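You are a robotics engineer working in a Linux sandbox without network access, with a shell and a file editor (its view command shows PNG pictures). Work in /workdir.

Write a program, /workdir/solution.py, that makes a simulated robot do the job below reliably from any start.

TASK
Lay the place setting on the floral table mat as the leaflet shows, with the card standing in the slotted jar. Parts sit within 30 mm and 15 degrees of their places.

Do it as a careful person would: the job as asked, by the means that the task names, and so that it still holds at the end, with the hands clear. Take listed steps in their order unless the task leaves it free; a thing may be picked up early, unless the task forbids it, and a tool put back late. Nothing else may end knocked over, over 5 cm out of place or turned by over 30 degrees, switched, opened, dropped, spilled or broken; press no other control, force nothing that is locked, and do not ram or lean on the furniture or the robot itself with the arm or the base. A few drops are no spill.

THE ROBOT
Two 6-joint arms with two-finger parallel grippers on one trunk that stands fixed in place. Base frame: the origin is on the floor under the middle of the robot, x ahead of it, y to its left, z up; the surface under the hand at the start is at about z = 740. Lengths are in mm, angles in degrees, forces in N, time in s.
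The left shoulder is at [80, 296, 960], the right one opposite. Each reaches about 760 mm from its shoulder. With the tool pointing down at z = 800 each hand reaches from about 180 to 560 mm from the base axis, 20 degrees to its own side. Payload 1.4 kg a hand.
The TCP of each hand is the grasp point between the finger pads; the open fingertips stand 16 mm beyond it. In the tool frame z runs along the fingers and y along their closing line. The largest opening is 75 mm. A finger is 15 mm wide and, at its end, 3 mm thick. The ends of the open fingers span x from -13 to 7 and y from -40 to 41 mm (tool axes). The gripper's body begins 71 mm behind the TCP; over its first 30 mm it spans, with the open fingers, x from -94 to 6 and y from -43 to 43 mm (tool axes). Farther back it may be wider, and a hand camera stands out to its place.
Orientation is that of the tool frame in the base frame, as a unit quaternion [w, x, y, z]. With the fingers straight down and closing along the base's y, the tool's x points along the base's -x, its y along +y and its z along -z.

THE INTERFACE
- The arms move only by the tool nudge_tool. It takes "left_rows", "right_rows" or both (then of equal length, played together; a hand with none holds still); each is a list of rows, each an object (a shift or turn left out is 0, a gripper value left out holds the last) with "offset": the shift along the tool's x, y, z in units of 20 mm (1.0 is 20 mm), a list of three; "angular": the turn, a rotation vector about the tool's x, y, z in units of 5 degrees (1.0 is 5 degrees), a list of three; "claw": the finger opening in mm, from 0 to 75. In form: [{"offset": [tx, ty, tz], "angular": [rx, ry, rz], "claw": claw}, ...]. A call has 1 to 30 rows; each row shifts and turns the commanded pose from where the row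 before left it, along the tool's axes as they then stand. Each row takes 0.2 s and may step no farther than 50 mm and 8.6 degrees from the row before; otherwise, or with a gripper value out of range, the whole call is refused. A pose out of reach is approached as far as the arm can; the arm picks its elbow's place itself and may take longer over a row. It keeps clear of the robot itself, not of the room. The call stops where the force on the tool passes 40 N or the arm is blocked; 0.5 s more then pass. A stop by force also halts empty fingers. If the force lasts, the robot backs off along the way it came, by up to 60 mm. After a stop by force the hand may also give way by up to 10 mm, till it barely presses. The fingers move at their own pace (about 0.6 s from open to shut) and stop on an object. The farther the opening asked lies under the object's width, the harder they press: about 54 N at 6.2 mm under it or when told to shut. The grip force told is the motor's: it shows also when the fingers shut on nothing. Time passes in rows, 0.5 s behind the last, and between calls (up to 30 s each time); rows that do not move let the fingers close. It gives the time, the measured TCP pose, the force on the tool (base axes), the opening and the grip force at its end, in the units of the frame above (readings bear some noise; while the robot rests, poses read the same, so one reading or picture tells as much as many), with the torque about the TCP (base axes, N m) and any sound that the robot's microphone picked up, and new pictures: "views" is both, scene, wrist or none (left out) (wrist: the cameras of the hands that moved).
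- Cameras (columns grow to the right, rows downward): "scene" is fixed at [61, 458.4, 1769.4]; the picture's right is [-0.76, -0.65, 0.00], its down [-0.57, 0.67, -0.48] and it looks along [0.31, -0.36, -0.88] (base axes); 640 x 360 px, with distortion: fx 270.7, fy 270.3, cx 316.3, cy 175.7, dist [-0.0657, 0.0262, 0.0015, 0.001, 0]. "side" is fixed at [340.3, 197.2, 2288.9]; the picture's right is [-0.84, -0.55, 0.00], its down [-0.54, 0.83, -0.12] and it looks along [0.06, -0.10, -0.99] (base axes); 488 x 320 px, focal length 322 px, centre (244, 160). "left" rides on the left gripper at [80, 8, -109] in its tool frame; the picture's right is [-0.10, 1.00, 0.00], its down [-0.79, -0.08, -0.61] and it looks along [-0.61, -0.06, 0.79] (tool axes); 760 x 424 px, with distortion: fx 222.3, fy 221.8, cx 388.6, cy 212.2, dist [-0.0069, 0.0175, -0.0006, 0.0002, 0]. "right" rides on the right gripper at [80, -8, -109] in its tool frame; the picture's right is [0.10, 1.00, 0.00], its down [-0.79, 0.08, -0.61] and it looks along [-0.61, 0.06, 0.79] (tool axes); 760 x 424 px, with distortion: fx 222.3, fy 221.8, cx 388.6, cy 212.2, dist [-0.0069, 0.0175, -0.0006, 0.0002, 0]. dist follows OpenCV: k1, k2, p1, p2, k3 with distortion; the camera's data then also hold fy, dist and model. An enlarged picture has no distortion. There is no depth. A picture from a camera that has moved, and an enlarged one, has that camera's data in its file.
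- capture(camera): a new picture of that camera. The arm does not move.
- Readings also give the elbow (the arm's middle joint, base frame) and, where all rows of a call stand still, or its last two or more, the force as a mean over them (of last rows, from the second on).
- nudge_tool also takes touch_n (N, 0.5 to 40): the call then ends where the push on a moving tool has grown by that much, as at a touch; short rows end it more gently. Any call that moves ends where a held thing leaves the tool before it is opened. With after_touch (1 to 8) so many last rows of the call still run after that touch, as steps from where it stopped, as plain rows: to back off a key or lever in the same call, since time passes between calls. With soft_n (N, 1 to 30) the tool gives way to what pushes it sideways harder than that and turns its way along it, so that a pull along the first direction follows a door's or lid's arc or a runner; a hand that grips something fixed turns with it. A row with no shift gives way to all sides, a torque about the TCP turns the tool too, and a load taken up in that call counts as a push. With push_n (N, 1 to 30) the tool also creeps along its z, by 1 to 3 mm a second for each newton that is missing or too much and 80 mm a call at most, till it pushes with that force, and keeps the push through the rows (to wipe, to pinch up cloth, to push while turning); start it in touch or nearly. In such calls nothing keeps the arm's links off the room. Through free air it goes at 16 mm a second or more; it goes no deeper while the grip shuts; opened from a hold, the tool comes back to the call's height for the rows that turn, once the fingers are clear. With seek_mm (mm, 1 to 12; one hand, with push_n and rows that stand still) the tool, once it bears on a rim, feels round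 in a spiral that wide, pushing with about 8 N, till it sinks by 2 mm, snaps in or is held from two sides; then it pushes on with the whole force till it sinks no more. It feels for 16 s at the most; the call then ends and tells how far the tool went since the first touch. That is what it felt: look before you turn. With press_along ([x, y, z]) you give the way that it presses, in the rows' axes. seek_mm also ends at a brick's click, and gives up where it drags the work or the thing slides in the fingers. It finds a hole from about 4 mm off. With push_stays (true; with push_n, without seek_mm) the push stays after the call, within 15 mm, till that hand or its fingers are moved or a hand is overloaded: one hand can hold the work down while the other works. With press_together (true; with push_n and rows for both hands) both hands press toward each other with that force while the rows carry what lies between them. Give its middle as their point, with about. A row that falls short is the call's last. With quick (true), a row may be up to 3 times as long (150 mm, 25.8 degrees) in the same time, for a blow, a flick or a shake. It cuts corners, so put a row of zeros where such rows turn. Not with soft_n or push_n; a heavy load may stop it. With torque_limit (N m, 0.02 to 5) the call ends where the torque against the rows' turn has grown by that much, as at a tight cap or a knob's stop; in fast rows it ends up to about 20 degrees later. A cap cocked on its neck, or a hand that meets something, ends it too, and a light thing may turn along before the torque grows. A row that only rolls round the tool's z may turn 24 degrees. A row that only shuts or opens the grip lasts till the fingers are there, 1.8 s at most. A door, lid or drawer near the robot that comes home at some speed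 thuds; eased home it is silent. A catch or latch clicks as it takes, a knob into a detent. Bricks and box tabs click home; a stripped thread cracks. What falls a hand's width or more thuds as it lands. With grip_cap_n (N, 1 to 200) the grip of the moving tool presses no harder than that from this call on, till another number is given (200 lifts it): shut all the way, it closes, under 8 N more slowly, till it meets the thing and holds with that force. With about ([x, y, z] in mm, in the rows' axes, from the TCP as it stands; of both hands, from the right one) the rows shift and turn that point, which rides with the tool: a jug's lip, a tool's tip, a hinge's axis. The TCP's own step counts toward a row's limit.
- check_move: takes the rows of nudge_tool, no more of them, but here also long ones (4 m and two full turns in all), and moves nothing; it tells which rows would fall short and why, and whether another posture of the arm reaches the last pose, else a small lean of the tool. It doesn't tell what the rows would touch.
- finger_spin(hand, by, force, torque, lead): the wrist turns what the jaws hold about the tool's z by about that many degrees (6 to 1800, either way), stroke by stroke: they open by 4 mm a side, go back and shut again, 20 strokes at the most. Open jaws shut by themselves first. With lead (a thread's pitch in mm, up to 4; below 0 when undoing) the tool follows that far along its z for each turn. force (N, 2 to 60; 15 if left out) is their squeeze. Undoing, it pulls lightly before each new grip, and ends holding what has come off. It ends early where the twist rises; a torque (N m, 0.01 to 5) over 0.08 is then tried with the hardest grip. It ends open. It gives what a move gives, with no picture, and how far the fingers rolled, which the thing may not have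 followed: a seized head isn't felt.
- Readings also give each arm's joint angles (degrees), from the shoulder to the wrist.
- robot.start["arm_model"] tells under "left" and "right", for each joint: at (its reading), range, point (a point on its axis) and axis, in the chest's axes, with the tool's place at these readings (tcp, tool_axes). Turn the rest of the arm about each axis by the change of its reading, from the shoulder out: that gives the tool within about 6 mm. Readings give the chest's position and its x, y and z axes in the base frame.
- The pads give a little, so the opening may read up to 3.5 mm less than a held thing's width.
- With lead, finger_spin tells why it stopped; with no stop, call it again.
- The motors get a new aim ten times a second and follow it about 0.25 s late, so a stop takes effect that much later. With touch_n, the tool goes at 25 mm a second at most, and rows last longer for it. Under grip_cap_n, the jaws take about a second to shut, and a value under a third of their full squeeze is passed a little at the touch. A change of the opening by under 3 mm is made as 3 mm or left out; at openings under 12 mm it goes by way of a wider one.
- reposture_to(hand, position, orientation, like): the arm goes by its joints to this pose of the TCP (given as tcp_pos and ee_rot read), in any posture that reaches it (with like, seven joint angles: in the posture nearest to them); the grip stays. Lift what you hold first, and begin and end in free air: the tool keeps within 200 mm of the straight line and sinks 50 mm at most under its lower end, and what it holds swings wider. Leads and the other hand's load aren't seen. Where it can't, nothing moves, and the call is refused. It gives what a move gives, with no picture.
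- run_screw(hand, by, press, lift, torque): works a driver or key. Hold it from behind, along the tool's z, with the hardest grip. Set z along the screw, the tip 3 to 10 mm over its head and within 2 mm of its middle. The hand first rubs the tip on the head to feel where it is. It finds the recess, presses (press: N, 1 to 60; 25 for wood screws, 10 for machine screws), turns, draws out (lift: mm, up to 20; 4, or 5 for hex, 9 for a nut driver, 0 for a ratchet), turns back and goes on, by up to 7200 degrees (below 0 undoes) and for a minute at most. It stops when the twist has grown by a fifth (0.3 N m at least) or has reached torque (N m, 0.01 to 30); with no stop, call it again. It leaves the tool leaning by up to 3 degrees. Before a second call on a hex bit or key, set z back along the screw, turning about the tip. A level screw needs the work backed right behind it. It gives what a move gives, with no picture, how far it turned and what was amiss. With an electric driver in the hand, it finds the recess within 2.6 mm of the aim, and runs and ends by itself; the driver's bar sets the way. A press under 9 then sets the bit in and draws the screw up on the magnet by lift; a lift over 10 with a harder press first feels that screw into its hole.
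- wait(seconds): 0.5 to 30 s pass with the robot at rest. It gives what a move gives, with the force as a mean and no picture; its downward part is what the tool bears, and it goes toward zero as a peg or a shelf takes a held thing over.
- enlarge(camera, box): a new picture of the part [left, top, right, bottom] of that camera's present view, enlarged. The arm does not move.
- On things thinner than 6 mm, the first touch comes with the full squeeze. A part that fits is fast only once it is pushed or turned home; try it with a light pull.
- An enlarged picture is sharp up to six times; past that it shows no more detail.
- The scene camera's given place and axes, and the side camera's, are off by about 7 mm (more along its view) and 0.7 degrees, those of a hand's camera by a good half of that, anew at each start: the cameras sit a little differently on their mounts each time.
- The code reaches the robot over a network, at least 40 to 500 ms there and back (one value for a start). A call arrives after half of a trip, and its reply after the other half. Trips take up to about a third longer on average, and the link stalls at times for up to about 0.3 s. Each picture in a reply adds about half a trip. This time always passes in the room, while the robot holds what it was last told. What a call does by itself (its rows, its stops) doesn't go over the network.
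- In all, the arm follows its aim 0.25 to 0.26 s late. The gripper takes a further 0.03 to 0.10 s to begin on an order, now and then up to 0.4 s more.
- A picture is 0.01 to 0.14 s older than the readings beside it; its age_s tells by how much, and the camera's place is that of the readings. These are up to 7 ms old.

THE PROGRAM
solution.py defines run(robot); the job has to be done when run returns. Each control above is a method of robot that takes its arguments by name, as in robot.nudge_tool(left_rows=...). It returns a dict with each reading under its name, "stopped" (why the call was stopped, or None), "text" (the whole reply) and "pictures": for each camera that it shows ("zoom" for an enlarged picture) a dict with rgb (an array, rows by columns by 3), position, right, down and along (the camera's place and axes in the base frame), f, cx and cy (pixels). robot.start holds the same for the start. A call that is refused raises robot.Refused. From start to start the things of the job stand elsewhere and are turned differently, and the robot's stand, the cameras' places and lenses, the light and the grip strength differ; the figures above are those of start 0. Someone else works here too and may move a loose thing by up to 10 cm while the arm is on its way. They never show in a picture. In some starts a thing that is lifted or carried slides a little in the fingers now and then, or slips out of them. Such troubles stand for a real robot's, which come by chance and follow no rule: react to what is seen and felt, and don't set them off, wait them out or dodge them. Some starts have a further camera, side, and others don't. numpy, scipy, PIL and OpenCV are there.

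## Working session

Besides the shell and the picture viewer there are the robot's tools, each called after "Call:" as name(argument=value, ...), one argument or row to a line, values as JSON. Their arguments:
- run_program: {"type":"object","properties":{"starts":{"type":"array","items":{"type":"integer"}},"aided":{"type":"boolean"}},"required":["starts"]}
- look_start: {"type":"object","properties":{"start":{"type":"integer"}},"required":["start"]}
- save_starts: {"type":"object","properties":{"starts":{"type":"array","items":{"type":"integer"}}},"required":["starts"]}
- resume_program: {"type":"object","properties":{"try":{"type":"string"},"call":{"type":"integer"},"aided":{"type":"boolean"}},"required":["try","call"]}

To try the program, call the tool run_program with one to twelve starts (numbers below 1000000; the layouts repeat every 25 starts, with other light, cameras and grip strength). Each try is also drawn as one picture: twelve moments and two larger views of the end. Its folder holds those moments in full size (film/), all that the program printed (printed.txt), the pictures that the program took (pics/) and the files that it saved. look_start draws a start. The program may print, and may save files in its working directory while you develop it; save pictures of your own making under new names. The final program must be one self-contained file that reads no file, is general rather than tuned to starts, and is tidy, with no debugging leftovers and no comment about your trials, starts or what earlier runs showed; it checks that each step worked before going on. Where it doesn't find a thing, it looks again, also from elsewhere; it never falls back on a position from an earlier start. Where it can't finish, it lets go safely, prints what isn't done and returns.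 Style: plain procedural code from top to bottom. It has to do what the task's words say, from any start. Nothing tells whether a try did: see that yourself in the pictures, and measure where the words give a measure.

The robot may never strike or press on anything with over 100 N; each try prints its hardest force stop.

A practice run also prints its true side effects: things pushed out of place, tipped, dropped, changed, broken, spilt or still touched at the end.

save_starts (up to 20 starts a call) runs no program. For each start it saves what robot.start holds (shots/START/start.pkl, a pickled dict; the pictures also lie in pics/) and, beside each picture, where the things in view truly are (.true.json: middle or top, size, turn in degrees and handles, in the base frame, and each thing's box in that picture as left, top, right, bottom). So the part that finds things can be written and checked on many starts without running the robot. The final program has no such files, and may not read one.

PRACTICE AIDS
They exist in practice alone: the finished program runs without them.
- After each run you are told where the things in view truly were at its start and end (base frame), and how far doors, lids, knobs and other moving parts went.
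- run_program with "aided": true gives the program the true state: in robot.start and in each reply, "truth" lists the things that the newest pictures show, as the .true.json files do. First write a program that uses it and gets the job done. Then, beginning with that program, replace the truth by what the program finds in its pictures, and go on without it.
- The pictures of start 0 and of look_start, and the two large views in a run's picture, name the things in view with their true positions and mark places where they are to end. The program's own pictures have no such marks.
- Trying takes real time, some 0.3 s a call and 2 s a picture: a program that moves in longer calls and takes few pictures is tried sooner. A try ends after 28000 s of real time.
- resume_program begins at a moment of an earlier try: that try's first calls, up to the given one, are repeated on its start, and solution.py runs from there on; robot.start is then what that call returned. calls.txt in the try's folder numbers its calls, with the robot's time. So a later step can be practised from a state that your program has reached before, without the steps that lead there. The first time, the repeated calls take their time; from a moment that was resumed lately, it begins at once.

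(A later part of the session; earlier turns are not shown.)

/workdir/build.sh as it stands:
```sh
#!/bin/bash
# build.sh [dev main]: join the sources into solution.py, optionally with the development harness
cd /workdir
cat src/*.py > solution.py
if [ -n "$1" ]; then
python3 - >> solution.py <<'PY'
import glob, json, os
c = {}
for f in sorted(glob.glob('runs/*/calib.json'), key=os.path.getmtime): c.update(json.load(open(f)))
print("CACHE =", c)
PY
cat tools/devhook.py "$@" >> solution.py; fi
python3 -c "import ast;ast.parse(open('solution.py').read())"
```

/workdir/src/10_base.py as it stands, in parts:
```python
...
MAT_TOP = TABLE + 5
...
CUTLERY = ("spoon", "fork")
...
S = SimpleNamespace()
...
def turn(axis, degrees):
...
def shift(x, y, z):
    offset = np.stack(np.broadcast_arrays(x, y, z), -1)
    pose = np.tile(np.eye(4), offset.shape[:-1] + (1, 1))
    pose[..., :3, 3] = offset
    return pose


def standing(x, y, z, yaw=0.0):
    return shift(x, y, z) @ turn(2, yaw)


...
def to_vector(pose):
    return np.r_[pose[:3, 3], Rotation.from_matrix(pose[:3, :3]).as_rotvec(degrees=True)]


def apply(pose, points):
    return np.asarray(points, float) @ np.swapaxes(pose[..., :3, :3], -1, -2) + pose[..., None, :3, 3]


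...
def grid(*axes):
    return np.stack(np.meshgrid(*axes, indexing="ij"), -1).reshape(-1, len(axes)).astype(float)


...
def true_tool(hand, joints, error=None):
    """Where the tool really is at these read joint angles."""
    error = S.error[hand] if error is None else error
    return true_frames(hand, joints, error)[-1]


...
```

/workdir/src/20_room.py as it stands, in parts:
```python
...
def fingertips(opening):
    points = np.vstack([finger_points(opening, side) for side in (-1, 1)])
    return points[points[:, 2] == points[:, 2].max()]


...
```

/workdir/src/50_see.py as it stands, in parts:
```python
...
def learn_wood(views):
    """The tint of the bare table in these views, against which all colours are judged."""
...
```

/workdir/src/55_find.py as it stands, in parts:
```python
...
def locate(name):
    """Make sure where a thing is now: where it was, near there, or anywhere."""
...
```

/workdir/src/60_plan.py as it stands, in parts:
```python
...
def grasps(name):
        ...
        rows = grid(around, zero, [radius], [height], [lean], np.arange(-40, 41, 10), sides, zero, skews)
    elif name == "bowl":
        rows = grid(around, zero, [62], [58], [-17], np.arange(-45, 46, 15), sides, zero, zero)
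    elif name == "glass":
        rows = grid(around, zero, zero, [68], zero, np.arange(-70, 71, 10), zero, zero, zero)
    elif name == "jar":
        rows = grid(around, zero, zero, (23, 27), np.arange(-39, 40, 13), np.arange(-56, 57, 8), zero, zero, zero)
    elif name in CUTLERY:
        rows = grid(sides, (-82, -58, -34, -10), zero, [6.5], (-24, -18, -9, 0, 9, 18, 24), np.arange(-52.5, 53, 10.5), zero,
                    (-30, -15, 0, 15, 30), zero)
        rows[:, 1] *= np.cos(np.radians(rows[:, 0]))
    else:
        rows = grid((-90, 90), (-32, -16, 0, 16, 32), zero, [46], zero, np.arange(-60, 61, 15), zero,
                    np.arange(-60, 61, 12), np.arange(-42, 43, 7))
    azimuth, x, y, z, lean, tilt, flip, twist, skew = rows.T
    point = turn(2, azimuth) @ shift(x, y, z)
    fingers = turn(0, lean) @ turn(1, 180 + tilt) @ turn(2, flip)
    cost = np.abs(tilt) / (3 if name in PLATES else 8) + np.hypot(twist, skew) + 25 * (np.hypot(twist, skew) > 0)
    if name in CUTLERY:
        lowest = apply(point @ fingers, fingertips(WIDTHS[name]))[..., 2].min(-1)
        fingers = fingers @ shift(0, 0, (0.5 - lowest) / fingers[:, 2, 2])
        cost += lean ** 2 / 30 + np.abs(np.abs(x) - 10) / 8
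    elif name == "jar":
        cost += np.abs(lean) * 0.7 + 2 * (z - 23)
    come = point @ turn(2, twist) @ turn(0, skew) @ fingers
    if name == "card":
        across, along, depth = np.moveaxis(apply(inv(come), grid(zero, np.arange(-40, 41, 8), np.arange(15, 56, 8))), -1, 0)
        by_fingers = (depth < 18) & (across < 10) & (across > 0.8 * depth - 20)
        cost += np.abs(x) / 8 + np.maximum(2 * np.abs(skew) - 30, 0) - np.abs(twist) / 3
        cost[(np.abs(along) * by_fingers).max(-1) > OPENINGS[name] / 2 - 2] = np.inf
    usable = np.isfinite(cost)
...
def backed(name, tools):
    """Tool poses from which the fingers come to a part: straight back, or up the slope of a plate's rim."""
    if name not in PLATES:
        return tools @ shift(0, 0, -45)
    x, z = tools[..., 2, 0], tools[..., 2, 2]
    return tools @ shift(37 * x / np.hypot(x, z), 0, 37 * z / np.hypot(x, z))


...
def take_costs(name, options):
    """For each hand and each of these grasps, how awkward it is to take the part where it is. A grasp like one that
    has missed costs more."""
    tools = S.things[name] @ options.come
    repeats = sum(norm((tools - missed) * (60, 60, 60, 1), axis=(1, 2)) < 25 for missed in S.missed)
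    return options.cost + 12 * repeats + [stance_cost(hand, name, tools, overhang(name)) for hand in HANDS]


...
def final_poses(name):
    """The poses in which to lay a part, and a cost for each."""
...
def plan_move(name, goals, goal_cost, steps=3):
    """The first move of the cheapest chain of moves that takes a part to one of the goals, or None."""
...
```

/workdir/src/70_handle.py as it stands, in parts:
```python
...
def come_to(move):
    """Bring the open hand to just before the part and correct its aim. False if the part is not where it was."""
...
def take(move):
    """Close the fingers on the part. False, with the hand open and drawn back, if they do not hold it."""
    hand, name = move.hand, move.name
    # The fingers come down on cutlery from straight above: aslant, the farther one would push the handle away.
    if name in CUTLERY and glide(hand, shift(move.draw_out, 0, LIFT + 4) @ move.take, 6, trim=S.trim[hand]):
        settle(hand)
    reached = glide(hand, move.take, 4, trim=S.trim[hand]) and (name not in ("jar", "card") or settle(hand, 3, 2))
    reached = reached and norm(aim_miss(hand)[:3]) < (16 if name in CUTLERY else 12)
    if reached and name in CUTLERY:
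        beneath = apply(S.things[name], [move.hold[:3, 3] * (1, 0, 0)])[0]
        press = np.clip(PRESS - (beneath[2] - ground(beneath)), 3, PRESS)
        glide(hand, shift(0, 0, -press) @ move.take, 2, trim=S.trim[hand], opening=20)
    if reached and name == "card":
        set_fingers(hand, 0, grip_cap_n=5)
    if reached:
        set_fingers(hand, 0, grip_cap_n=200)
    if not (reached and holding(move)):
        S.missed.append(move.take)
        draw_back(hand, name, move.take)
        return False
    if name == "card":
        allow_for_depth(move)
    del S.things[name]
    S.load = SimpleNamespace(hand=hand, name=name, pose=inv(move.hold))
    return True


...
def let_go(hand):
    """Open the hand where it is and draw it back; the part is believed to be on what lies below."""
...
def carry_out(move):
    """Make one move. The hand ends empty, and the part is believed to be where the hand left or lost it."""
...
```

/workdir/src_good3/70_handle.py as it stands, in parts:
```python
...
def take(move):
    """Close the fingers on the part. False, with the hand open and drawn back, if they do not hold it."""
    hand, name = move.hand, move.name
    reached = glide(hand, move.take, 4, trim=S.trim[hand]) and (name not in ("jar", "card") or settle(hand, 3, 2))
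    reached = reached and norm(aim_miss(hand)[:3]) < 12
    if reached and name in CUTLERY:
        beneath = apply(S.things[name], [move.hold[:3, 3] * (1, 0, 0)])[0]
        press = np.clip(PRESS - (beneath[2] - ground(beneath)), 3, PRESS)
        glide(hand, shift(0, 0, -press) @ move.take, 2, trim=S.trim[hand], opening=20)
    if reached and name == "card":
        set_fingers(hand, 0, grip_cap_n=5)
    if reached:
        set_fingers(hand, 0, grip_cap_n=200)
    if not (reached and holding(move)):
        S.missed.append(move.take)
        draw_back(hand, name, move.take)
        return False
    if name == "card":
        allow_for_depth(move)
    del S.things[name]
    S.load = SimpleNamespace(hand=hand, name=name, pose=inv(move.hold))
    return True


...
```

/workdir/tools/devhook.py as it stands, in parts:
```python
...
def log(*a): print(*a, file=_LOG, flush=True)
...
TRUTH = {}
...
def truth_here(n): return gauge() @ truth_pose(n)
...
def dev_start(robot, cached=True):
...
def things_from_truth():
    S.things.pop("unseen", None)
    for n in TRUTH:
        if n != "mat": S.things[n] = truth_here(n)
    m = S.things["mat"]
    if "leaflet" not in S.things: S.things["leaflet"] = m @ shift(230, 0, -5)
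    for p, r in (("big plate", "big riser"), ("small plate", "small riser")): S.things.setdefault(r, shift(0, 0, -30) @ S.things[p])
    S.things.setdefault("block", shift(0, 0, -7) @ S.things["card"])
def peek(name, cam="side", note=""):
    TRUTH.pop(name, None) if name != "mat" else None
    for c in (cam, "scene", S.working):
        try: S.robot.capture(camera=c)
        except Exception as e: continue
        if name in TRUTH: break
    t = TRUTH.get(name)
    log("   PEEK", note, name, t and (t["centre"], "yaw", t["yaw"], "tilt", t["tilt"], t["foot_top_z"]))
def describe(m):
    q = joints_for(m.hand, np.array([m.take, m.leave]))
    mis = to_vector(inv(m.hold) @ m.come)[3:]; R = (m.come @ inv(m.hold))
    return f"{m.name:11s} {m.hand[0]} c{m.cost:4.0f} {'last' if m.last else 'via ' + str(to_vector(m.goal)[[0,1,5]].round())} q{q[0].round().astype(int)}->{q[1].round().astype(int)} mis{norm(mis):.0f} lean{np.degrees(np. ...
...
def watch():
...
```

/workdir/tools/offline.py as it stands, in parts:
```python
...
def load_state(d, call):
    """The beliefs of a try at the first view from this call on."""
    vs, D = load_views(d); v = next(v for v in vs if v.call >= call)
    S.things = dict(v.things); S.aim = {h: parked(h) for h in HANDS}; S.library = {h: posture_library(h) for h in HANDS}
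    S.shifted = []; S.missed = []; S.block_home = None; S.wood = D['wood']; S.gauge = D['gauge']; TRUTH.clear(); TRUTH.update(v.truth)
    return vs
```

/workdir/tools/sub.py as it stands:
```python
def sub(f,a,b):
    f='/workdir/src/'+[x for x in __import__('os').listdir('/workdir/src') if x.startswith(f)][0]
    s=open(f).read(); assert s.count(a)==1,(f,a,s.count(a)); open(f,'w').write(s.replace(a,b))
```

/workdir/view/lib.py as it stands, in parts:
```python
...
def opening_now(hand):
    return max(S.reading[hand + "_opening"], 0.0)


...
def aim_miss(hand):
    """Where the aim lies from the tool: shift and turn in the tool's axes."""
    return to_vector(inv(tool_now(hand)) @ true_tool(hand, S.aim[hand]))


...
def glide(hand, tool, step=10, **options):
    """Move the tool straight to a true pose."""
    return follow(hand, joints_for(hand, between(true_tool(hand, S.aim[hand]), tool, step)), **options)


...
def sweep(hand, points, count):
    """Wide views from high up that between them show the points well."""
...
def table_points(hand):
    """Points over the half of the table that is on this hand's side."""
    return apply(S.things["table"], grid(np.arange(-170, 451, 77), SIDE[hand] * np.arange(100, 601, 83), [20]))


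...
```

```bash
cd /workdir; for s in 191 147 139; do echo == $s; grep -av enlarge runs/040_start$s/log.txt | tail -n +8 | cut -c1-200; done; grep -a -E 'plan_move.*fork|^take.*fork' runs/035_start139/log.txt runs/033_start114/log.txt runs/035_start147/log.txt| cut -c1-200
```

```text
== 191
#7 t19 l n14 [709.  254.3 973.8] miss [-0.6  0.7  0.3] q [  2.  55.  53.  20.  10. -81.] F [-0.8, -0.1, 0.8] op 74.9 0.0   
#9 t26 l n25 [696.  335.7 944.9] miss [-0.8  0.3 -3.6] q [ -7.  62.  47.  21. -31.  63.] F [-1.4, 0.5, 0.2] op 74.9 0.0   
search @10 spoon v2 0.79 seen1.0 [705 287 740 -82] err[0 5 0] yaw-0 next[0.48, 0.41] (6s)
plan_move @10 spoon NONE (19s)
== 147
#7 t21 l n13 [716.7 273.4 921.3] miss [ 1.7 -2.   0.7] q [ -5.  46.  70.  14.   6. 106.] F [0.4, 0.6, -0.2] op 75.2 0.0   
#9 t25 l n8 [710.4 208.8 927.5] miss [-0.5  0.1 -3.4] q [-16.  45.  89. -23. -14. 100.] F [2.0, 0.3, -0.8] op 75.2 0.1   
search @10 fork v2 0.81 seen1.0 [784 326 740  29] err[-1  3  0] yaw0 next[0.67, 0.43] (7s)
plan_move @10 fork NONE (0s)
== 139
#7 capture {'camera': 'left'}
#8 t24 l n14 [548.5 558.  933.5] miss [-0.3 -0.6 -2.2] q [ 19.  36.  82.  19. -20.  55.] F [0.7, 0.3, 0.1] op 74.9 0.1   
#10 t28 l n8 [584.3 439.8 908.2] miss [-2.2 -2.9 -1.4] q [  3.  57.  49.  56. -31.  56.] F [-1.4, 0.1, 0.4] op 74.9 0.0   
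search @11 rest v2 0.84 seen1.0 [562 511 740  -2] err[3 1 0] yaw0 next[0.36, 0.35] (1s)
#12 t33 l n13 [678.9 528.9 955.7] miss [-2.1 -0.5 -0.4] q [ 21.  45.  82. -11.  17. 102.] F [1.5, 0.4, 0.1] op 74.9 0.2   
#14 t37 l n12 [622.2 428.3 865.6] miss [-0.4 -2.3 -2.9] q [ -1.  57.  70.  21. -42.  92.] F [-0.9, -0.7, -0.2] op 74.9 0.0   
search @15 fork v2 0.81 seen1.0 [680 527 740  97] err[3 1 0] yaw1 next[0.35] (5s)
plan_move @15 fork        l c 193 via [697. 497.  60.] q[ 20  77  40  26  -8 -50]->[ 18  78  38  26  -5 -46] mis30 lean0 at[-19.   6.  20.] out0 (25s)
#16 t73 l n28 [649.5 496.8 792.9] miss [ 1.4  0.9 -2.3] q [ 19.  64.  58.  21.  -9. -50.] F [-0.3, -0.1, 0.9] op 29.5 0.0   
#17 t74 l n2 [648.2 494.4 792.3] miss [ 0.1 -1.5 -3. ] q [ 19.  64.  58.  21.  -9. -51.] F [-5.0, -1.2, 0.4] op 29.5 0.1   
#18 t75 l n2 [648.2 495.7 797.2] miss [ 0.1 -0.2  2. ] q [ 19.  63.  59.  21.  -9. -51.] F [1.3, 0.2, 0.1] op 29.5 0.0   
#19 t76 l n2 [646.7 495.8 795.2] miss [-1.5 -0.1 -0. ] q [ 19.  63.  59.  20.  -9. -50.] F [-0.9, -0.9, -0.1] op 29.5 0.1   
glance @20 fork 0.48 seen0.6 moved[6. 6.] [685 533 740  96] err[8 7 0] yaw0 (0s)
#21 t78 l n1 [646.7 495.7 795.3] miss [-2.8 -1.4  0.1] q [ 19.  63.  58.  21.  -9. -50.] F [-5.2, -1.7, 0.7] op 29.5 0.0   
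#22 capture {'camera': 'side'}
   PEEK before fork ([676.0, 529.0, 746.0], 'yaw', 6.0, 'tilt', 0, [740.0, 753.0])
   z axis [ 0.5  0.3 -0.8] y axis [-0.8  0.4 -0.4] take [673.1 512.5 760.2]
#23 t80 l n5 [673.  513.1 791.3] miss [-0.1  0.6  2.1] q [ 20.  75.  37.  31.  -8. -50.] F [-7.0, -1.8, 0.1] op 29.5 0.1   
#24 t80 l n2 [673.7 511.9 790.3] miss [ 0.6 -0.6  1.1] q [ 20.  75.  37.  31.  -8. -50.] F [-0.2, -0.4, 0.9] op 29.5 0.1   
#25 t83 l n8 [676.7 513.4 768.9] miss [3.6 0.9 8.8] q [ 20.  77.  38.  27.  -8. -50.] F [-5.0, -2.1, 3.1] op 29.5 0.0   
#26 t84 l n4 [677.1 514.1 766.6] miss [ 4.   1.6 14.5] q [ 20.  77.  39.  25.  -8. -50.] F [-1.4, -1.2, 4.0] op 19.4 0.4   
#27 t85 l n1 [678.7 514.7 761.7] miss [5.6 2.2 9.6] q [ 20.  77.  39.  24.  -8. -50.] F [-7.3, -2.3, 5.6] op 0.0 39.3 {'grip_cap_n': 200}  
#28 t86 l n1 [688.4 510.7 769.5] miss [15.3 -1.8 17.4] q [ 20.  77.  39.  22.  -7. -50.] F [1.3, -0.8, 2.1] op 29.9 0.0   
#29 t88 l n8 [648.4 495.9 793.5] miss [-1.1 -1.2 -1.8] q [ 19.  64.  58.  21.  -9. -50.] F [-3.1, -1.9, 0.2] op 29.9 0.0   
take @29 fork False width 29.9 (0s)
#30 capture {'camera': 'side'}
   PEEK after fork ([714.0, 527.0, 746.0], 'yaw', -15.0, 'tilt', 0, [740.0, 753.0])
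#31 t93 l n16 [451.8 501.9 855.7] miss [-0.4  0.7 -2. ] q [  41.   33.  101.   36.   22. -106.] F [1.5, -0.2, -0.7] op 29.9 0.1   
#33 t100 l n30 [542.1 535.  913.6] miss [ 0.7  0.9 -2. ] q [ 27.  53.  45.  71.  17. 105.] F [4.2, 1.6, -0.2] op 29.9 0.0   
#34 t102 l n4 [542.  535.1 913.2] miss [ 0.6  1.  -2.5] q [ 27.  53.  45.  71.  17. 105.] F [-0.3, 0.6, -0.7] op 29.9 0.1   
search @35 rest v2 0.79 seen1.0 [559 514 740  -2] err[0 4 0] yaw0 next[0.45, 0.32] (1s)
#36 t106 l n11 [680.1 529.1 952.5] miss [-0.9 -0.3 -3.6] q [ 21.  46.  81. -11.  17. 102.] F [0.8, 0.3, 0.5] op 29.9 0.0   
#38 t109 l n9 [652.2 412.1 893.8] miss [-0.4 -3.9  1.4] q [ -1.  50.  78.   6. -30.  92.] F [0.1, -0.2, 1.0] op 29.9 0.0   
search @39 fork v2 0.69 seen1.0 [719 523 740  76] err[ 4 -1  0] yaw1 next[0.66, 0.38] (4s)
#40 t118 l n9 [728.8 552.1 929.2] miss [0.6 1.8 1. ] q [20. 62. 53.  1. 11. 85.] F [-0.8, -1.3, -0.2] op 29.9 0.0   
#42 t125 l n30 [665.5 560.7 878.5] miss [-0.1  0.4 -3.9] q [  29.   64.   44.   35.    7. -110.] F [0.1, 0.4, -0.9] op 29.9 0.1   
#43 t126 l n2 [665.5 560.7 878.5] miss [-0.1  0.4 -3.9] q [  29.   64.   44.   35.    7. -110.] F [0.3, -0.1, 0.4] op 29.9 0.0   
search @44 fork v2 0.62 seen1.0 [716 527 740  75] err[1 3 0] yaw0 next[0.37, 0.31] (6s)
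plan_move @44 fork        l c 178 via [697. 497.  60.] q[ 11  76  41  29 -19 -64]->[ 13  62  71  10  -9 -51] mis0 lean0 at[-91.   6.  20.] out0 (32s)
#45 t160 l n13 [664.6 420.6 789.8] miss [-1.2 -1.3 -5.4] q [ 10.  64.  58.  25. -20. -66.] F [0.6, 0.2, 0.6] op 29.9 0.1   
#46 t161 l n2 [664.4 421.7 791.8] miss [-1.4 -0.2 -3.4] q [ 10.  64.  57.  26. -20. -66.] F [-0.3, -0.4, -0.7] op 29.9 0.0   
#47 t162 l n2 [666.8 422.1 797.1] miss [1.  0.2 1.9] q [ 10.  64.  56.  26. -20. -66.] F [1.0, 0.3, -0.4] op 29.9 0.0   
#48 t163 l n2 [666.7 423.2 797.3] miss [0.9 1.3 2.1] q [ 10.  64.  56.  26. -19. -66.] F [-0.5, 0.0, -1.2] op 29.9 0.1   
#49 t164 l n2 [667.7 421.6 796.3] miss [ 1.9 -0.3  1.1] q [ 10.  64.  57.  25. -19. -66.] F [1.9, 1.6, 0.2] op 29.9 0.0   
glance @50 fork 0.65 seen0.8 moved[2. 2.] [718 530 740  76] err[3 5 0] yaw1 (0s)
#51 t165 l n1 [667.9 422.7 797.9] miss [0.3 1.  2.7] q [ 10.  64.  56.  26. -20. -66.] F [2.6, 0.0, 0.2] op 29.9 0.0   
#52 capture {'camera': 'side'}
   PEEK before fork ([714.0, 527.0, 746.0], 'yaw', -15.0, 'tilt', 0, [740.0, 753.0])
   z axis [ 0.5  0.4 -0.8] y axis [-0.9  0.2 -0.4] take [688.6 440.5 760.2]
#53 t166 l n5 [688.8 440.8 791.3] miss [0.2 0.4 2.2] q [ 11.  74.  38.  34. -19. -64.] F [-5.1, -0.2, 0.3] op 29.9 0.2   
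#54 t168 l n2 [688.7 440.1 790.9] miss [ 0.1 -0.3  1.8] q [ 11.  74.  39.  33. -19. -64.] F [-2.5, -0.3, -0.3] op 29.9 0.0   
#55 t168 l n2 [689.8 440.6 789.9] miss [1.2 0.2 0.7] q [ 11.  74.  37.  34. -19. -64.] F [-0.9, -1.1, 0.1] op 29.9 0.1   
#56 t171 l n8 [690.8 439.9 768.7] miss [ 2.2 -0.6  8.6] q [ 11.  76.  39.  30. -19. -64.] F [-7.7, -0.7, 4.2] op 29.9 0.1   
#57 t172 l n4 [692.5 440.6 766.3] miss [ 3.9  0.1 14.2] q [ 11.  77.  38.  30. -19. -64.] F [-7.3, -2.1, 3.5] op 20.2 0.4   
#58 t173 l n1 [694.  441.2 766.2] miss [ 5.4  0.7 14.1] q [ 11.  77.  38.  29. -19. -64.] F [-2.0, -0.1, 3.1] op 11.5 50.8 {'grip_cap_n': 200}  
take @58 fork True width 11.5 (0s)
#59 capture {'camera': 'side'}
   PEEK after fork ([719.0, 527.0, 746.0], 'yaw', -12.0, 'tilt', 0, [740.0, 753.0])
#60 t177 l n15 [646.  420.2 783.7] miss [-0.1 -1.1 -1.4] q [ 13.  59.  71.  13.  -9. -51.] F [4.8, 1.0, -1.5] op 11.5 50.8   
#61 t179 l n7 [649.3 422.1 766.6] miss [3.1 0.8 6.4] q [ 13.  61.  70.  10.  -9. -50.] F [-2.1, -0.5, 1.0] op 11.5 51.3   
#62 t180 l n1 [653.2 420.7 769.3] miss [ 7.  -0.7  9. ] q [ 13.  61.  70.   9.  -9. -51.] F [-1.2, -1.7, 0.8] op 29.5 0.1   
#63 t182 l n7 [621.4 408.4 794.7] miss [ 0.5 -0.4 -0.6] q [ 12.  52.  81.   9.  -9. -51.] F [2.7, 0.4, -0.8] op 29.5 0.1   
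#64 t186 l n18 [451.4 501.6 857. ] miss [-0.9  0.4 -0.7] q [  40.   32.  101.   36.   22. -106.] F [-0.2, 0.3, 0.8] op 29.5 0.1   
#66 t194 l n30 [540.5 533.3 914.8] miss [-0.9 -0.8 -0.8] q [ 27.  52.  47.  71.  17. 105.] F [-2.5, -1.2, -1.1] op 29.5 0.0   
#67 t195 l n4 [540.5 533.3 914.9] miss [-0.9 -0.8 -0.7] q [ 27.  52.  47.  71.  17. 105.] F [-1.7, -0.9, -0.2] op 29.5 0.0   
search @68 rest v2 0.76 seen1.0 [560 513 740   0] err[1 3 0] yaw2 next[0.35, 0.33] (1s)
#69 t200 l n11 [676.6 492.4 944.7] miss [-0.   0.4 -0.9] q [ 18.  44.  80.   1.  17. 104.] F [0.8, 0.6, -0.9] op 29.5 0.0   
#71 t203 l n8 [722.1 414.  884.5] miss [ 2.1 -3.8  0.3] q [  2.  61.  78. -27. -16. 107.] F [-0.9, -0.7, -0.2] op 29.5 0.0   
search @72 fork v2 0.70 seen1.0 [702 492 740  61] err[ 3 -1  0] yaw0 next[0.37, 0.34] (5s)
plan_move @72 fork NONE (31s)
runs/035_start139/log.txt:plan_move @195 fork        l c  99 via [447. 447. 120.] q[ 13  81  32  42  -1 111]->[  3  42 110  12 -20  64] mis15 lean0 at[-37.   6.  19.] out0 (83s)
runs/035_start139/log.txt:plan_move @199 fork        l c  99 via [447. 447. 120.] q[ 13  81  32  42  -1 111]->[  3  42 110  12 -20  64] mis15 lean0 at[-37.   6.  19.] out0 (77s)
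runs/035_start139/log.txt:take @210 fork False width 27.0 (0s)
runs/035_start139/log.txt:plan_move @223 fork        l c  76 via [447. 497.  90.] q[  8  73  50  21 -33 -69]->[  5  34 131 -11 -40 -84] mis0 lean0 at[-95.   6.  20.] out0 (16s)
runs/035_start139/log.txt:take @233 fork True width 11.5 (0s)
runs/035_start139/log.txt:plan_move @246 fork        l c   4 last q[ 30  55  78  49   0 -62]->[-14  29 126  27   0 -13] mis0 lean0 at[-10.   0.  16.] out0 (11s)
runs/035_start139/log.txt:plan_move @263 fork        l c  17 last q[ 35  58  71  44   4 -58]->[ -8  28 128  25   9  -8] mis0 lean0 at[-10.   2.  18.] out0 (7s)
runs/035_start139/log.txt:take @270 fork True width 11.5 (0s)
runs/033_start114/log.txt:plan_move @193 fork        l c  99 last q[  20   81   32   42    3 -104]->[ -1  31 129  33  24   5] mis30 lean0 at[-55.   6.  19.] out0 (90s)
runs/033_start114/log.txt:plan_move @197 fork        l c  99 last q[  20   81   32   42    3 -104]->[ -1  31 129  33  24   5] mis30 lean0 at[-55.   6.  19.] out0 (88s)
runs/033_start114/log.txt:take @206 fork False width 30.0 (0s)
runs/033_start114/log.txt:plan_move @215 fork        l c  64 via [448. 448. 120.] q[26 83 29 38 37 80]->[ 32  36 124   0  43  95] mis0 lean0 at[ 3.  6. 20.] out0 (15s)
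runs/033_start114/log.txt:take @225 fork True width 11.8 (0s)
runs/033_start114/log.txt:plan_move @237 fork        l c   4 last q[ 25  47  93  42   0 -93]->[-14  28 126  27   0 -12] mis0 lean0 at[-10.   0.  16.] out0 (9s)
runs/033_start114/log.txt:take @248 fork True width 11.6 (0s)
runs/035_start147/log.txt:plan_move @189 fork NONE (95s)
runs/035_start147/log.txt:plan_move @213 fork        l c 128 via [449. 397.  90.] q[  3  77  43   8  10 -29]->[  -5   30  134   -8  -43 -101] mis15 lean0 at[-47.   6.  20.] out0 (91s)
runs/035_start147/log.txt:plan_move @237 fork        l c  68 via [399. 297.  60.] q[ -8  73  46  19 -23 -33]->[-33  27 133  18 -41 -98] mis0 lean0 at[-92.   0.  17.] out0 (19s)
runs/035_start147/log.txt:take @247 fork True width 11.2 (0s)
runs/035_start147/log.txt:plan_move @260 fork        l c   2 last q[  5  33 117  24   1 -59]->[-28  37 108  29   1 -32] mis0 lean0 at[-10.   0.  16.] out0 (21s)
runs/035_start147/log.txt:take @266 fork True width 11.6 (0s)
```

```bash
cd /workdir; cat > tools/main_lean.py <<'E'
def cut_options(lean, twist):
    rows = grid((0, 180), (-82, -58, -34, -10), [0], [6.5], (-lean, lean), np.arange(-42, 43, 10.5), [0], (-twist, twist), [0])
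    rows[:, 1] *= np.cos(np.radians(rows[:, 0]))
    azimuth, x, y, z, lean, tilt, flip, twist, skew = rows.T
    point = turn(2, azimuth) @ shift(x, y, z)
    fingers = turn(0, lean) @ turn(1, 180 + tilt) @ turn(2, flip)
    lowest = apply(point @ fingers, fingertips(13))[..., 2].min(-1)
    fingers = fingers @ shift(0, 0, (0.5 - lowest) / fingers[:, 2, 2])
    return SimpleNamespace(come=point @ turn(2, twist) @ fingers, hold=point @ fingers, cost=S.random.uniform(0, 25, len(rows))), rows
@guarded
def run(robot):
    global glance
    dev_start(robot, True); things_from_truth()
    S.wood["left"] = S.wood["right"] = learn_wood(sweep("left", table_points("left"), 1))
    glance = lambda *a: None
    name = min(CUTLERY, key=lambda n: S.things[n][1, 3])
    m = plan_move(name, standing(430, S.things["mat"][1, 3] + 40, MAT_TOP, np.array([60., 90, 120, -60, -90, -120])), np.zeros(6), 1)
    carry_out(m)
    for lean, twist in [(30, 0), (36, 0), (24, 15), (42, 0), (30, 15), (24, 30), (18, 30)] * 3:
        peek(name); S.things[name] = truth_here(name); before = S.things[name]
        o, rows = cut_options(lean, twist); S.missed = []
        c = take_costs(name, o)[0]; i = c.argmin()
        if np.isinf(c[i]): log("TRIAL", lean, twist, "none"); continue
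        m = SimpleNamespace(name=name, hand="left", take=S.things[name] @ o.come[i], come=o.come[i], hold=o.hold[i], draw_out=0)
        if not come_to(m): continue
        ok = take(m); w = opening_now("left"); up = None
        if ok:
            glide("left", shift(0, 0, 20) @ m.take, 6); peek(name); up = TRUTH[name]["centre"][2], opening_now("left"), TRUTH[name]["tilt"]
            glide("left", m.take, 6); let_go("left")
        glide("left", shift(0, 0, 60) @ true_tool("left", S.aim["left"]), 20)
        peek(name)
        log("TRIAL", lean, twist, rows[i, [0, 1, 4, 5, 7]], ok, w, up, "moved", to_vector(inv(before) @ truth_here(name))[[0, 1, 5]])
E
./build.sh tools/main_lean.py
```

```text
(no output)
```

Call:
run_program(
  starts=[115,121],
  aided=true,
)

```text
start 115: the program ran to its end; ended at 606 s after 324 calls; force stops 0; side effects: none; picture: runs/041_start115/film.png
truly, at the start (base frame, mm): blue-rimmed plate middle [290.0, 446.0, 780.0], turned -84.0 degrees; small lattice plate middle [241.0, -302.0, 780.0], turned -92.0 degrees; blue floral bowl middle [569.0, -300.0, 774.0], turned -113.0 degrees; bamboo fork middle [636.0, 523.0, 750.0], turned 101.0 degrees; bamboo spoon middle [511.0, 256.0, 751.0], turned 90.0 degrees; green glass middle [434.0, -395.0, 790.0], turned -90.0 degrees; slotted jar middle [514.0, 353.0, 761.0], turned -56.0 degrees; green-edged card middle [612.0, 361.0, 774.0], turned -82.0 degrees; card block middle [612.0, 361.0, 750.0], turned -82.0 degrees; cutlery rest middle [566.0, 518.0, 749.0], turned -92.0 degrees; floral table mat middle [366.0, 50.0, 742.0], turned -90.0 degrees
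truly, at the end (base frame, mm): blue-rimmed plate middle [290.0, 446.0, 780.0], turned -84.0 degrees; small lattice plate middle [241.0, -302.0, 780.0], turned -92.0 degrees; blue floral bowl middle [569.0, -300.0, 774.0], turned -113.0 degrees; bamboo fork middle [636.0, 523.0, 750.0], turned 101.0 degrees; bamboo spoon middle [515.0, 35.0, 751.0], turned -63.0 degrees; green glass middle [434.0, -395.0, 790.0], turned -90.0 degrees; slotted jar middle [514.0, 353.0, 761.0], turned -56.0 degrees; green-edged card middle [612.0, 361.0, 774.0], turned -82.0 degrees; floral table mat middle [370.0, 48.0, 742.0], turned -90.0 degrees; place setting leaflet middle [728.0, 70.0, 873.0], turned -90.0 degrees; card block middle [612.0, 361.0, 750.0], turned -82.0 degrees

start 121: the program ran to its end; ended at 496 s after 312 calls; force stops 1, the hardest at 40 N; side effects: none; picture: runs/041_start121/film.png
truly, at the start (base frame, mm): blue-rimmed plate middle [327.0, 490.0, 780.0], turned -79.0 degrees; small lattice plate middle [275.0, -320.0, 780.0], turned -68.0 degrees; blue floral bowl middle [543.0, -291.0, 774.0], turned -156.0 degrees; bamboo fork middle [695.0, 501.0, 749.0], turned -66.0 degrees; bamboo spoon middle [333.0, 266.0, 751.0], turned 81.0 degrees; green glass middle [550.0, -490.0, 790.0], turned -126.0 degrees; slotted jar middle [588.0, 121.0, 761.0], turned 169.0 degrees; green-edged card middle [630.0, 339.0, 774.0], turned -94.0 degrees; floral table mat middle [366.0, 50.0, 742.0], turned -90.0 degrees; plate riser middle [327.0, 490.0, 755.0], turned -79.0 degrees; plate riser middle [275.0, -320.0, 755.0], turned -68.0 degrees; cutlery rest middle [556.0, 501.0, 749.0], turned -84.0 degrees; card block middle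 [630.0, 339.0, 750.0], turned -94.0 degrees
truly, at the end (base frame, mm): blue-rimmed plate middle [327.0, 490.0, 780.0], turned -79.0 degrees; small lattice plate middle [275.0, -320.0, 780.0], turned -68.0 degrees; blue floral bowl middle [543.0, -291.0, 774.0], turned -156.0 degrees; bamboo fork middle [695.0, 501.0, 749.0], turned -66.0 degrees; bamboo spoon middle [469.0, -161.0, 751.0], turned 155.0 degrees; green glass middle [550.0, -490.0, 790.0], turned -126.0 degrees; slotted jar middle [588.0, 121.0, 761.0], turned 169.0 degrees; green-edged card middle [630.0, 339.0, 774.0], turned -94.0 degrees; floral table mat middle [365.0, 49.0, 742.0], turned -90.0 degrees; place setting leaflet middle [730.0, 52.0, 873.0], turned -91.0 degrees
```

```bash
cd /workdir; for s in 115 121; do echo == $s; grep -a -E 'TRIAL|Error|line' runs/041_start$s/log.txt | sort -k2,3 | cut -c1-200; done
```

```text
== 115
TRIAL 18 30 [  0.  -58.  -18.  -10.5  30. ] True 11.6 (765.0, 11.4, 18) moved [-6.9 26.8 29. ]
TRIAL 18 30 [  0.  -82.  -18.  -10.5 -30. ] True 12.0 (765.0, 12.0, 4) moved [-10.4 -43.4 -30. ]
TRIAL 18 30 [180.   58.   18.   10.5 -30. ] True 11.6 (769.0, 11.6, 23) moved [ -3.2 -30.7 -30. ]
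TRIAL 24 15 [  0. -58.  24. -42. -15.] True 11.2 (766.0, 11.2, 14) moved [ -5.9 -10.5 -12. ]
TRIAL 24 15 [180.   34.   24.  -10.5  15. ] True 11.4 (767.0, 11.4, 14) moved [-2.3  6.3 16. ]
TRIAL 24 15 [180.   58.  -24.  -31.5 -15. ] False 30.0 None moved [ -2.    6.1 -12. ]
TRIAL 24 30 [  0.  -34.  -24.  -10.5 -30. ] True 11.4 (767.0, 11.4, 19) moved [ -2.  -19.9 -30. ]
TRIAL 24 30 [  0. -10. -24.   0. -30.] True 11.6 (768.0, 11.6, 23) moved [  0.6  -7.3 -30. ]
TRIAL 24 30 [  0. -58. -24.   0.  30.] True 12.0 (766.0, 11.8, 9) moved [-10.3  27.8  30. ]
TRIAL 30 0 [  0.  -58.  -30.   31.5   0. ] True 11.0 (769.0, 10.8, 3) moved [-1.2 -2.9 -0. ]
TRIAL 30 0 [  0. -34. -30. -42.   0.] True 11.2 (766.0, 11.2, 10) moved [-7.   0.9  3. ]
TRIAL 30 0 [180.  34.  30. -21.   0.] True 10.8 (767.0, 10.8, 3) moved [ 4.3 -2.5  2. ]
TRIAL 30 15 [  0.  -58.  -30.   10.5 -15. ] False 30.0 None moved [ -2.9 -26.1   3. ]
TRIAL 30 15 [  0.  -82.   30.  -10.5 -15. ] True 11.2 (770.0, 11.2, 5) moved [ -1.2 -21.2 -16. ]
TRIAL 30 15 [180.  10.  30. -21. -15.] True 11.2 (767.0, 11.2, 11) moved [ -0.9  -7.2 -12. ]
TRIAL 36 0 [  0.  -34.  -36.  -31.5   0. ] True 11.2 (765.0, 11.2, 9) moved [-5.   0.2  3. ]
TRIAL 36 0 [  0. -58. -36.  21.   0.] True 10.4 (767.0, 10.4, 1) moved [-0.6 -2.2  2. ]
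TRIAL 36 0 [180.  82.  36. -21.   0.] True 10.6 (769.0, 10.6, 1) moved [ 1.2 -1.9  1. ]
TRIAL 42 0 [  0. -82.  42. -42.   0.] False 30.0 None moved [ 2.4  5.3 -9. ]
TRIAL 42 0 [180.   34.   42.  -10.5   0. ] True 11.0 (769.0, 11.0, 5) moved [ 3.7 -1.4  2. ]
TRIAL 42 0 [180.  34.  42.   0.   0.] False 30.0 None moved [  0.4 -27.8  -3. ]
== 121
TRIAL 18 30 [  0.  -82.   18.   10.5  30. ] True 11.5 (764.0, 11.5, 25) moved [-8.5 40.3 29. ]
TRIAL 18 30 [180.  10. -18.  21.  30.] True 11.5 (762.0, 11.5, 1) moved [-1.8  8.3 32. ]
TRIAL 18 30 [180.  82. -18. -21. -30.] True 11.8 (768.0, 11.8, 2) moved [-11.3 -39.6 -31. ]
TRIAL 24 15 [180.   10.   24.  -31.5 -15. ] True 10.8 (765.0, 10.8, 10) moved [ -1.6  -2.7 -13. ]
TRIAL 24 15 [180.   58.   24.  -10.5  15. ] True 11.2 (769.0, 11.2, 23) moved [-3.1 18.2 15. ]
TRIAL 24 15 [180.  58. -24.   0. -15.] True 11.5 (764.0, 11.5, 18) moved [ -2.1 -16.9 -16. ]
TRIAL 24 30 [  0.  -34.   24.   10.5  30. ] False 30.1 None moved [-11.2  23.5   7. ]
TRIAL 24 30 [  0.  -58.   24.   10.5  30. ] False 30.1 None moved [-11.2  35.    8. ]
TRIAL 24 30 [180.   82.  -24.  -31.5  30. ] False 30.1 None moved [-73.9 134.6  82. ]
TRIAL 30 0 [180.   34.  -30.  -31.5   0. ] True 10.5 (767.0, 10.5, 1) moved [ 0.5  0.9 -0. ]
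TRIAL 30 0 [180.   58.  -30.   10.5   0. ] True 11.5 (766.0, 11.2, 4) moved [-0.5  2.2  1. ]
TRIAL 30 0 [180.   58.  -30.  -10.5   0. ] True 11.2 (765.0, 11.2, 5) moved [-0.1  2.8 -1. ]
TRIAL 30 15 [180.   58.   30.  -31.5  15. ] False 30.1 None moved [-0.8 -7.8  7. ]
TRIAL 30 15 [180.  10. -30. -21.  15.] True 11.2 (763.0, 11.2, 11) moved [-1.7  6.5 13. ]
TRIAL 30 15 [180.  10. -30. -42.  15.] True 10.8 (751.0, 0.0, 0) moved [-4.9 24.8  9. ]
TRIAL 36 0 [180.   34.  -36.  -10.5   0. ] True 11.2 (766.0, 11.2, 6) moved [ 2.7  2.4 -2. ]
TRIAL 36 0 [180.  34.  36.   0.   0.] False 30.1 None moved [ -0.2 -10.3   1. ]
TRIAL 36 0 [180.  82. -36.  21.   0.] False 30.1 None moved [ 2.4  8.6 -7. ]
TRIAL 42 0 [180.  10. -42.  21.   0.] True 10.8 (765.0, 10.8, 2) moved [ 0.  2. -2.]
TRIAL 42 0 [180.  34.  42.   0.   0.] False 30.1 None moved [-0.8 -7.8 -0. ]
TRIAL 42 0 [180.  82. -42.   0.   0.] False 30.1 None moved [ 0.2 15.8 -7. ]
```

```bash
cd /workdir; cp src_good3/70_handle.py src/70_handle.py; python3 - <<'E'
exec(open('tools/sub.py').read())
sub('70','''    reached = reached and norm(aim_miss(hand)[:3]) < 12
''','''    reached = reached and norm(aim_miss(hand)[:3]) < (16 if name in CUTLERY else 12)
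''')
sub('70','''        S.missed.append(move.take)
''','''        S.missed.append(move.take)
        # Empty fingers come away shut: opened beside a handle, they would push it off.
        if name in CUTLERY and opening_now(hand) < 1:
            glide(hand, backed(name, move.take), 7, trim=S.trim[hand])
''')
sub('60','''        rows = grid(sides, (-82, -58, -34, -10), zero, [6.5], (-24, -18, -9, 0, 9, 18, 24), np.arange(-52.5, 53, 10.5), zero,
                    (-30, -15, 0, 15, 30), zero)
''','''        leans = (-36, -30, -24, -18, -9, 0, 9, 18, 24, 30, 36)
        rows = grid(sides, (-82, -58, -34, -10), zero, [6.5], leans, np.arange(-52.5, 53, 10.5), zero, (-30, -15, 0, 15, 30), zero)
''')
sub('60','''        cost += lean ** 2 / 30 + np.abs(np.abs(x) - 10) / 8
''','''        # The more the fingers lean and twist, the more likely the upper one is to shut over the round handle.
        slant = np.abs(lean) + np.abs(twist) / 2
        cost += lean ** 2 / 30 + np.abs(np.abs(x) - 10) / 8 + np.where(slant < 40, 6 * np.maximum(slant - 32, 0), np.inf)
''')
E
cat > /tmp/far.py <<'E'
import sys
exec(open('/workdir/tools/offline.py').read())
for spec in sys.argv[1:]:
    d, call, name, *rest = spec.split(':')
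    load_state('runs/' + d, int(call))
    if name in TRUTH: S.things[name] = truth_here(name)
    if rest: S.things[name] = S.gauge @ standing(*map(float, rest[0].split(',')))
    t = time.time(); m = plan_move(name, *final_poses(name), 3)
    y = m and m.come[:3, 1]
    print(spec, describe(m) + f" leanY {np.degrees(np.arcsin(y[2])):.0f}" if m else None, f"{time.time() - t:.0f}s", flush=True)
E
(timeout 400 python3 /tmp/far.py 039_start191:141:spoon 039_start191:164:spoon 039_start191:181:spoon 035_start147:209:fork 035_start147:235:fork > /tmp/a1.txt 2>&1 &) ; timeout 400 python3 /tmp/far.py 035_start139:193:fork 033_start114:191:fork 033_start116:184:spoon > /tmp/a2.txt 2>&1; sleep 5; cat /tmp/a1.txt /tmp/a2.txt; grep -a -H -E 'plan_move.*(fork|spoon).*(mis15|mis30|NONE| c1[0-9][0-9]| c [6-9][0-9])' runs/03[0345]_*/log.txt | cut -c6-150
```

```text
035_start139:193:fork fork        l c  57 via [447. 447. 120.] q[15 76 43 33  4 98]->[  6  37 123  -6 -12  69] mis0 lean0 at[-34.   7.  19.] leanY 30 17s
033_start114:191:fork fork        l c  57 via [448. 448. 120.] q[15 76 43 33  4 99]->[  6  36 123  -6 -12  70] mis0 lean0 at[-34.   7.  19.] leanY 30 17s
033_start116:184:spoon spoon       r c  23 last q[ 48  69  49  48 -14  48]->[  3  24 135  21 -19  -3] mis0 lean0 at[-34.  -4.  19.] leanY 18 11s
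030_start51/log.txt:plan_move @134 fork NONE (0s)
030_start6/log.txt:plan_move @103 spoon       l c 140 via [447. 403. -90.] q[ 29  80  36  22  -7 -46]->[ 12  35 129 -14 -36 -77] mis30 lean0 at[-
030_start6/log.txt:plan_move @107 spoon       l c 128 via [447. 403. -90.] q[ 25  82  35  18 -29 -57]->[ 10  39 128 -19 -47 -77] mis15 lean0 at[-
030_start6/log.txt:plan_move @114 spoon       l c 140 via [447. 403. -90.] q[ 29  80  35  22  -8 -46]->[ 12  35 129 -14 -36 -77] mis30 lean0 at[-
030_start6/log.txt:plan_move @118 spoon       l c 125 via [447. 403. -90.] q[ 25  76  47  10 -21 -43]->[  6  40 122  -4 -50 -81] mis30 lean0 at[-
030_start6/log.txt:plan_move @267 fork        l c 108 via [497. 503. -60.] q[27 71 46 37 21 80]->[ 33  45 102  13  33  93] mis15 lean0 at[-19.  -
030_start6/log.txt:plan_move @271 fork        l c  95 via [497. 503. -60.] q[ 27  69  50  30 -29 -70]->[ 26  45 102  14 -33 -94] mis15 lean0 at[-
030_start72/log.txt:plan_move @164 fork NONE (77s)
030_start72/log.txt:plan_move @210 fork NONE (12s)
033_start114/log.txt:plan_move @193 fork        l c  99 last q[  20   81   32   42    3 -104]->[ -1  31 129  33  24   5] mis30 lean0 at[-55.   6.
033_start114/log.txt:plan_move @197 fork        l c  99 last q[  20   81   32   42    3 -104]->[ -1  31 129  33  24   5] mis30 lean0 at[-55.   6.
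033_start116/log.txt:plan_move @147 spoon       l c 145 via [401. 399.  89.] q[ 6 77 48 17 35 51]->[ -5  57  84  68 -52 -97] mis30 lean0 at[-26. 
033_start116/log.txt:plan_move @151 spoon       l c 133 via [450. 248.  -1.] q[ 5 74 50 20 23 56]->[-23  33 136 -19 -33  -3] mis30 lean0 at[-47. 
033_start116/log.txt:plan_move @167 spoon       l c 144 via [399. 149.  -1.] q[ 2 81 41 11 14 32]->[-41  33 139 -26 -41 -17] mis30 lean0 at[-26. 
033_start116/log.txt:plan_move @171 spoon       l c 136 via [450. 248.  -1.] q[ 6 79 40 23 18 51]->[-24  30 142 -21 -34  -5] mis15 lean0 at[-71. 
035_start126/log.txt:plan_move @173 fork NONE (0s)
035_start139/log.txt:plan_move @195 fork        l c  99 via [447. 447. 120.] q[ 13  81  32  42  -1 111]->[  3  42 110  12 -20  64] mis15 lean0 at
035_start139/log.txt:plan_move @199 fork        l c  99 via [447. 447. 120.] q[ 13  81  32  42  -1 111]->[  3  42 110  12 -20  64] mis15 lean0 at
035_start147/log.txt:plan_move @189 fork NONE (95s)
035_start147/log.txt:plan_move @213 fork        l c 128 via [449. 397.  90.] q[  3  77  43   8  10 -29]->[  -5   30  134   -8  -43 -101] mis15 le
```

```bash
cd /workdir; (timeout 300 python3 /tmp/far.py 030_start6:102:spoon 030_start6:266:fork 035_start126:172:fork > /tmp/a2.txt 2>&1); while pgrep -f far.py >/dev/null; do sleep 2; done; cat /tmp/a1.txt /tmp/a2.txt
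```

```text
039_start191:141:spoon spoon       l c 130 via [401. 347. -91.] q[  7  77  45  29  -2 -92]->[ 30  33 137 -16  16 -65] mis0 lean0 at[-58.  -9.  19.] leanY -36 77s
039_start191:164:spoon spoon       l c 136 via [401. 297. -91.] q[   9   77   46   26   -2 -107]->[ 30  36 134  -9  26 -63] mis0 lean0 at[-85.  -9.  19.] leanY -36 64s
039_start191:181:spoon None 57s
035_start147:209:fork fork        l c  94 via [449. 397.  90.] q[  2  80  38   6   1 -44]->[ -1  29 141 -25 -42 -95] mis0 lean0 at[-24.   8.  20.] leanY -30 66s
035_start147:235:fork fork        l c  60 via [399. 297.  60.] q[ -7  68  57  10 -18 -38]->[-33  22 142   5 -41 -99] mis0 lean0 at[-93.   2.  18.] leanY -9 16s
030_start6:102:spoon spoon       l c 170 via [397. 503. -60.] q[ 29  80  38  20 -16 -60]->[ 28  34 132 -13 -43 -92] mis15 lean0 at[-68.  -8.  20.] leanY -30 78s
030_start6:266:fork fork        l c  19 last q[19 68 46 58  9 80]->[-20  23 132  20 -11 -19] mis0 lean0 at[-12.  -2.  19.] leanY 9 8s
035_start126:172:fork None 0s
```

```bash
cd /workdir; cat > tools/main_spoon.py <<'E'
@guarded
def run(robot):
    global take
    dev_start(robot, True); things_from_truth(); watch()
    S.wood["left"] = S.wood["right"] = learn_wood(sweep("left", table_points("left"), 2))
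    carry_out(plan_move("big plate", *final_poses("big plate"), 1))
    S.wood["left"] = S.wood["right"] = learn_wood(sweep("left", table_points("left"), 2))
    _take = take
    def take(m):
        peek(m.name, note="before"); log("   z axis", m.take[:3, 2].round(2), "y axis", m.take[:3, 1].round(2), "take", m.take[:3, 3])
        r = _take(m)
        peek(m.name, note="after")
        return r
    name = max(CUTLERY, key=lambda n: S.things[n][0, 3])
    for _ in range(4):
        locate(name)
        move = plan_move(name, *final_poses(name), 2)
        if move is None: break
        carry_out(move)
        if S.things[name][0, 3] < 560: break
E
./build.sh tools/main_spoon.py
```

```text
(no output)
```

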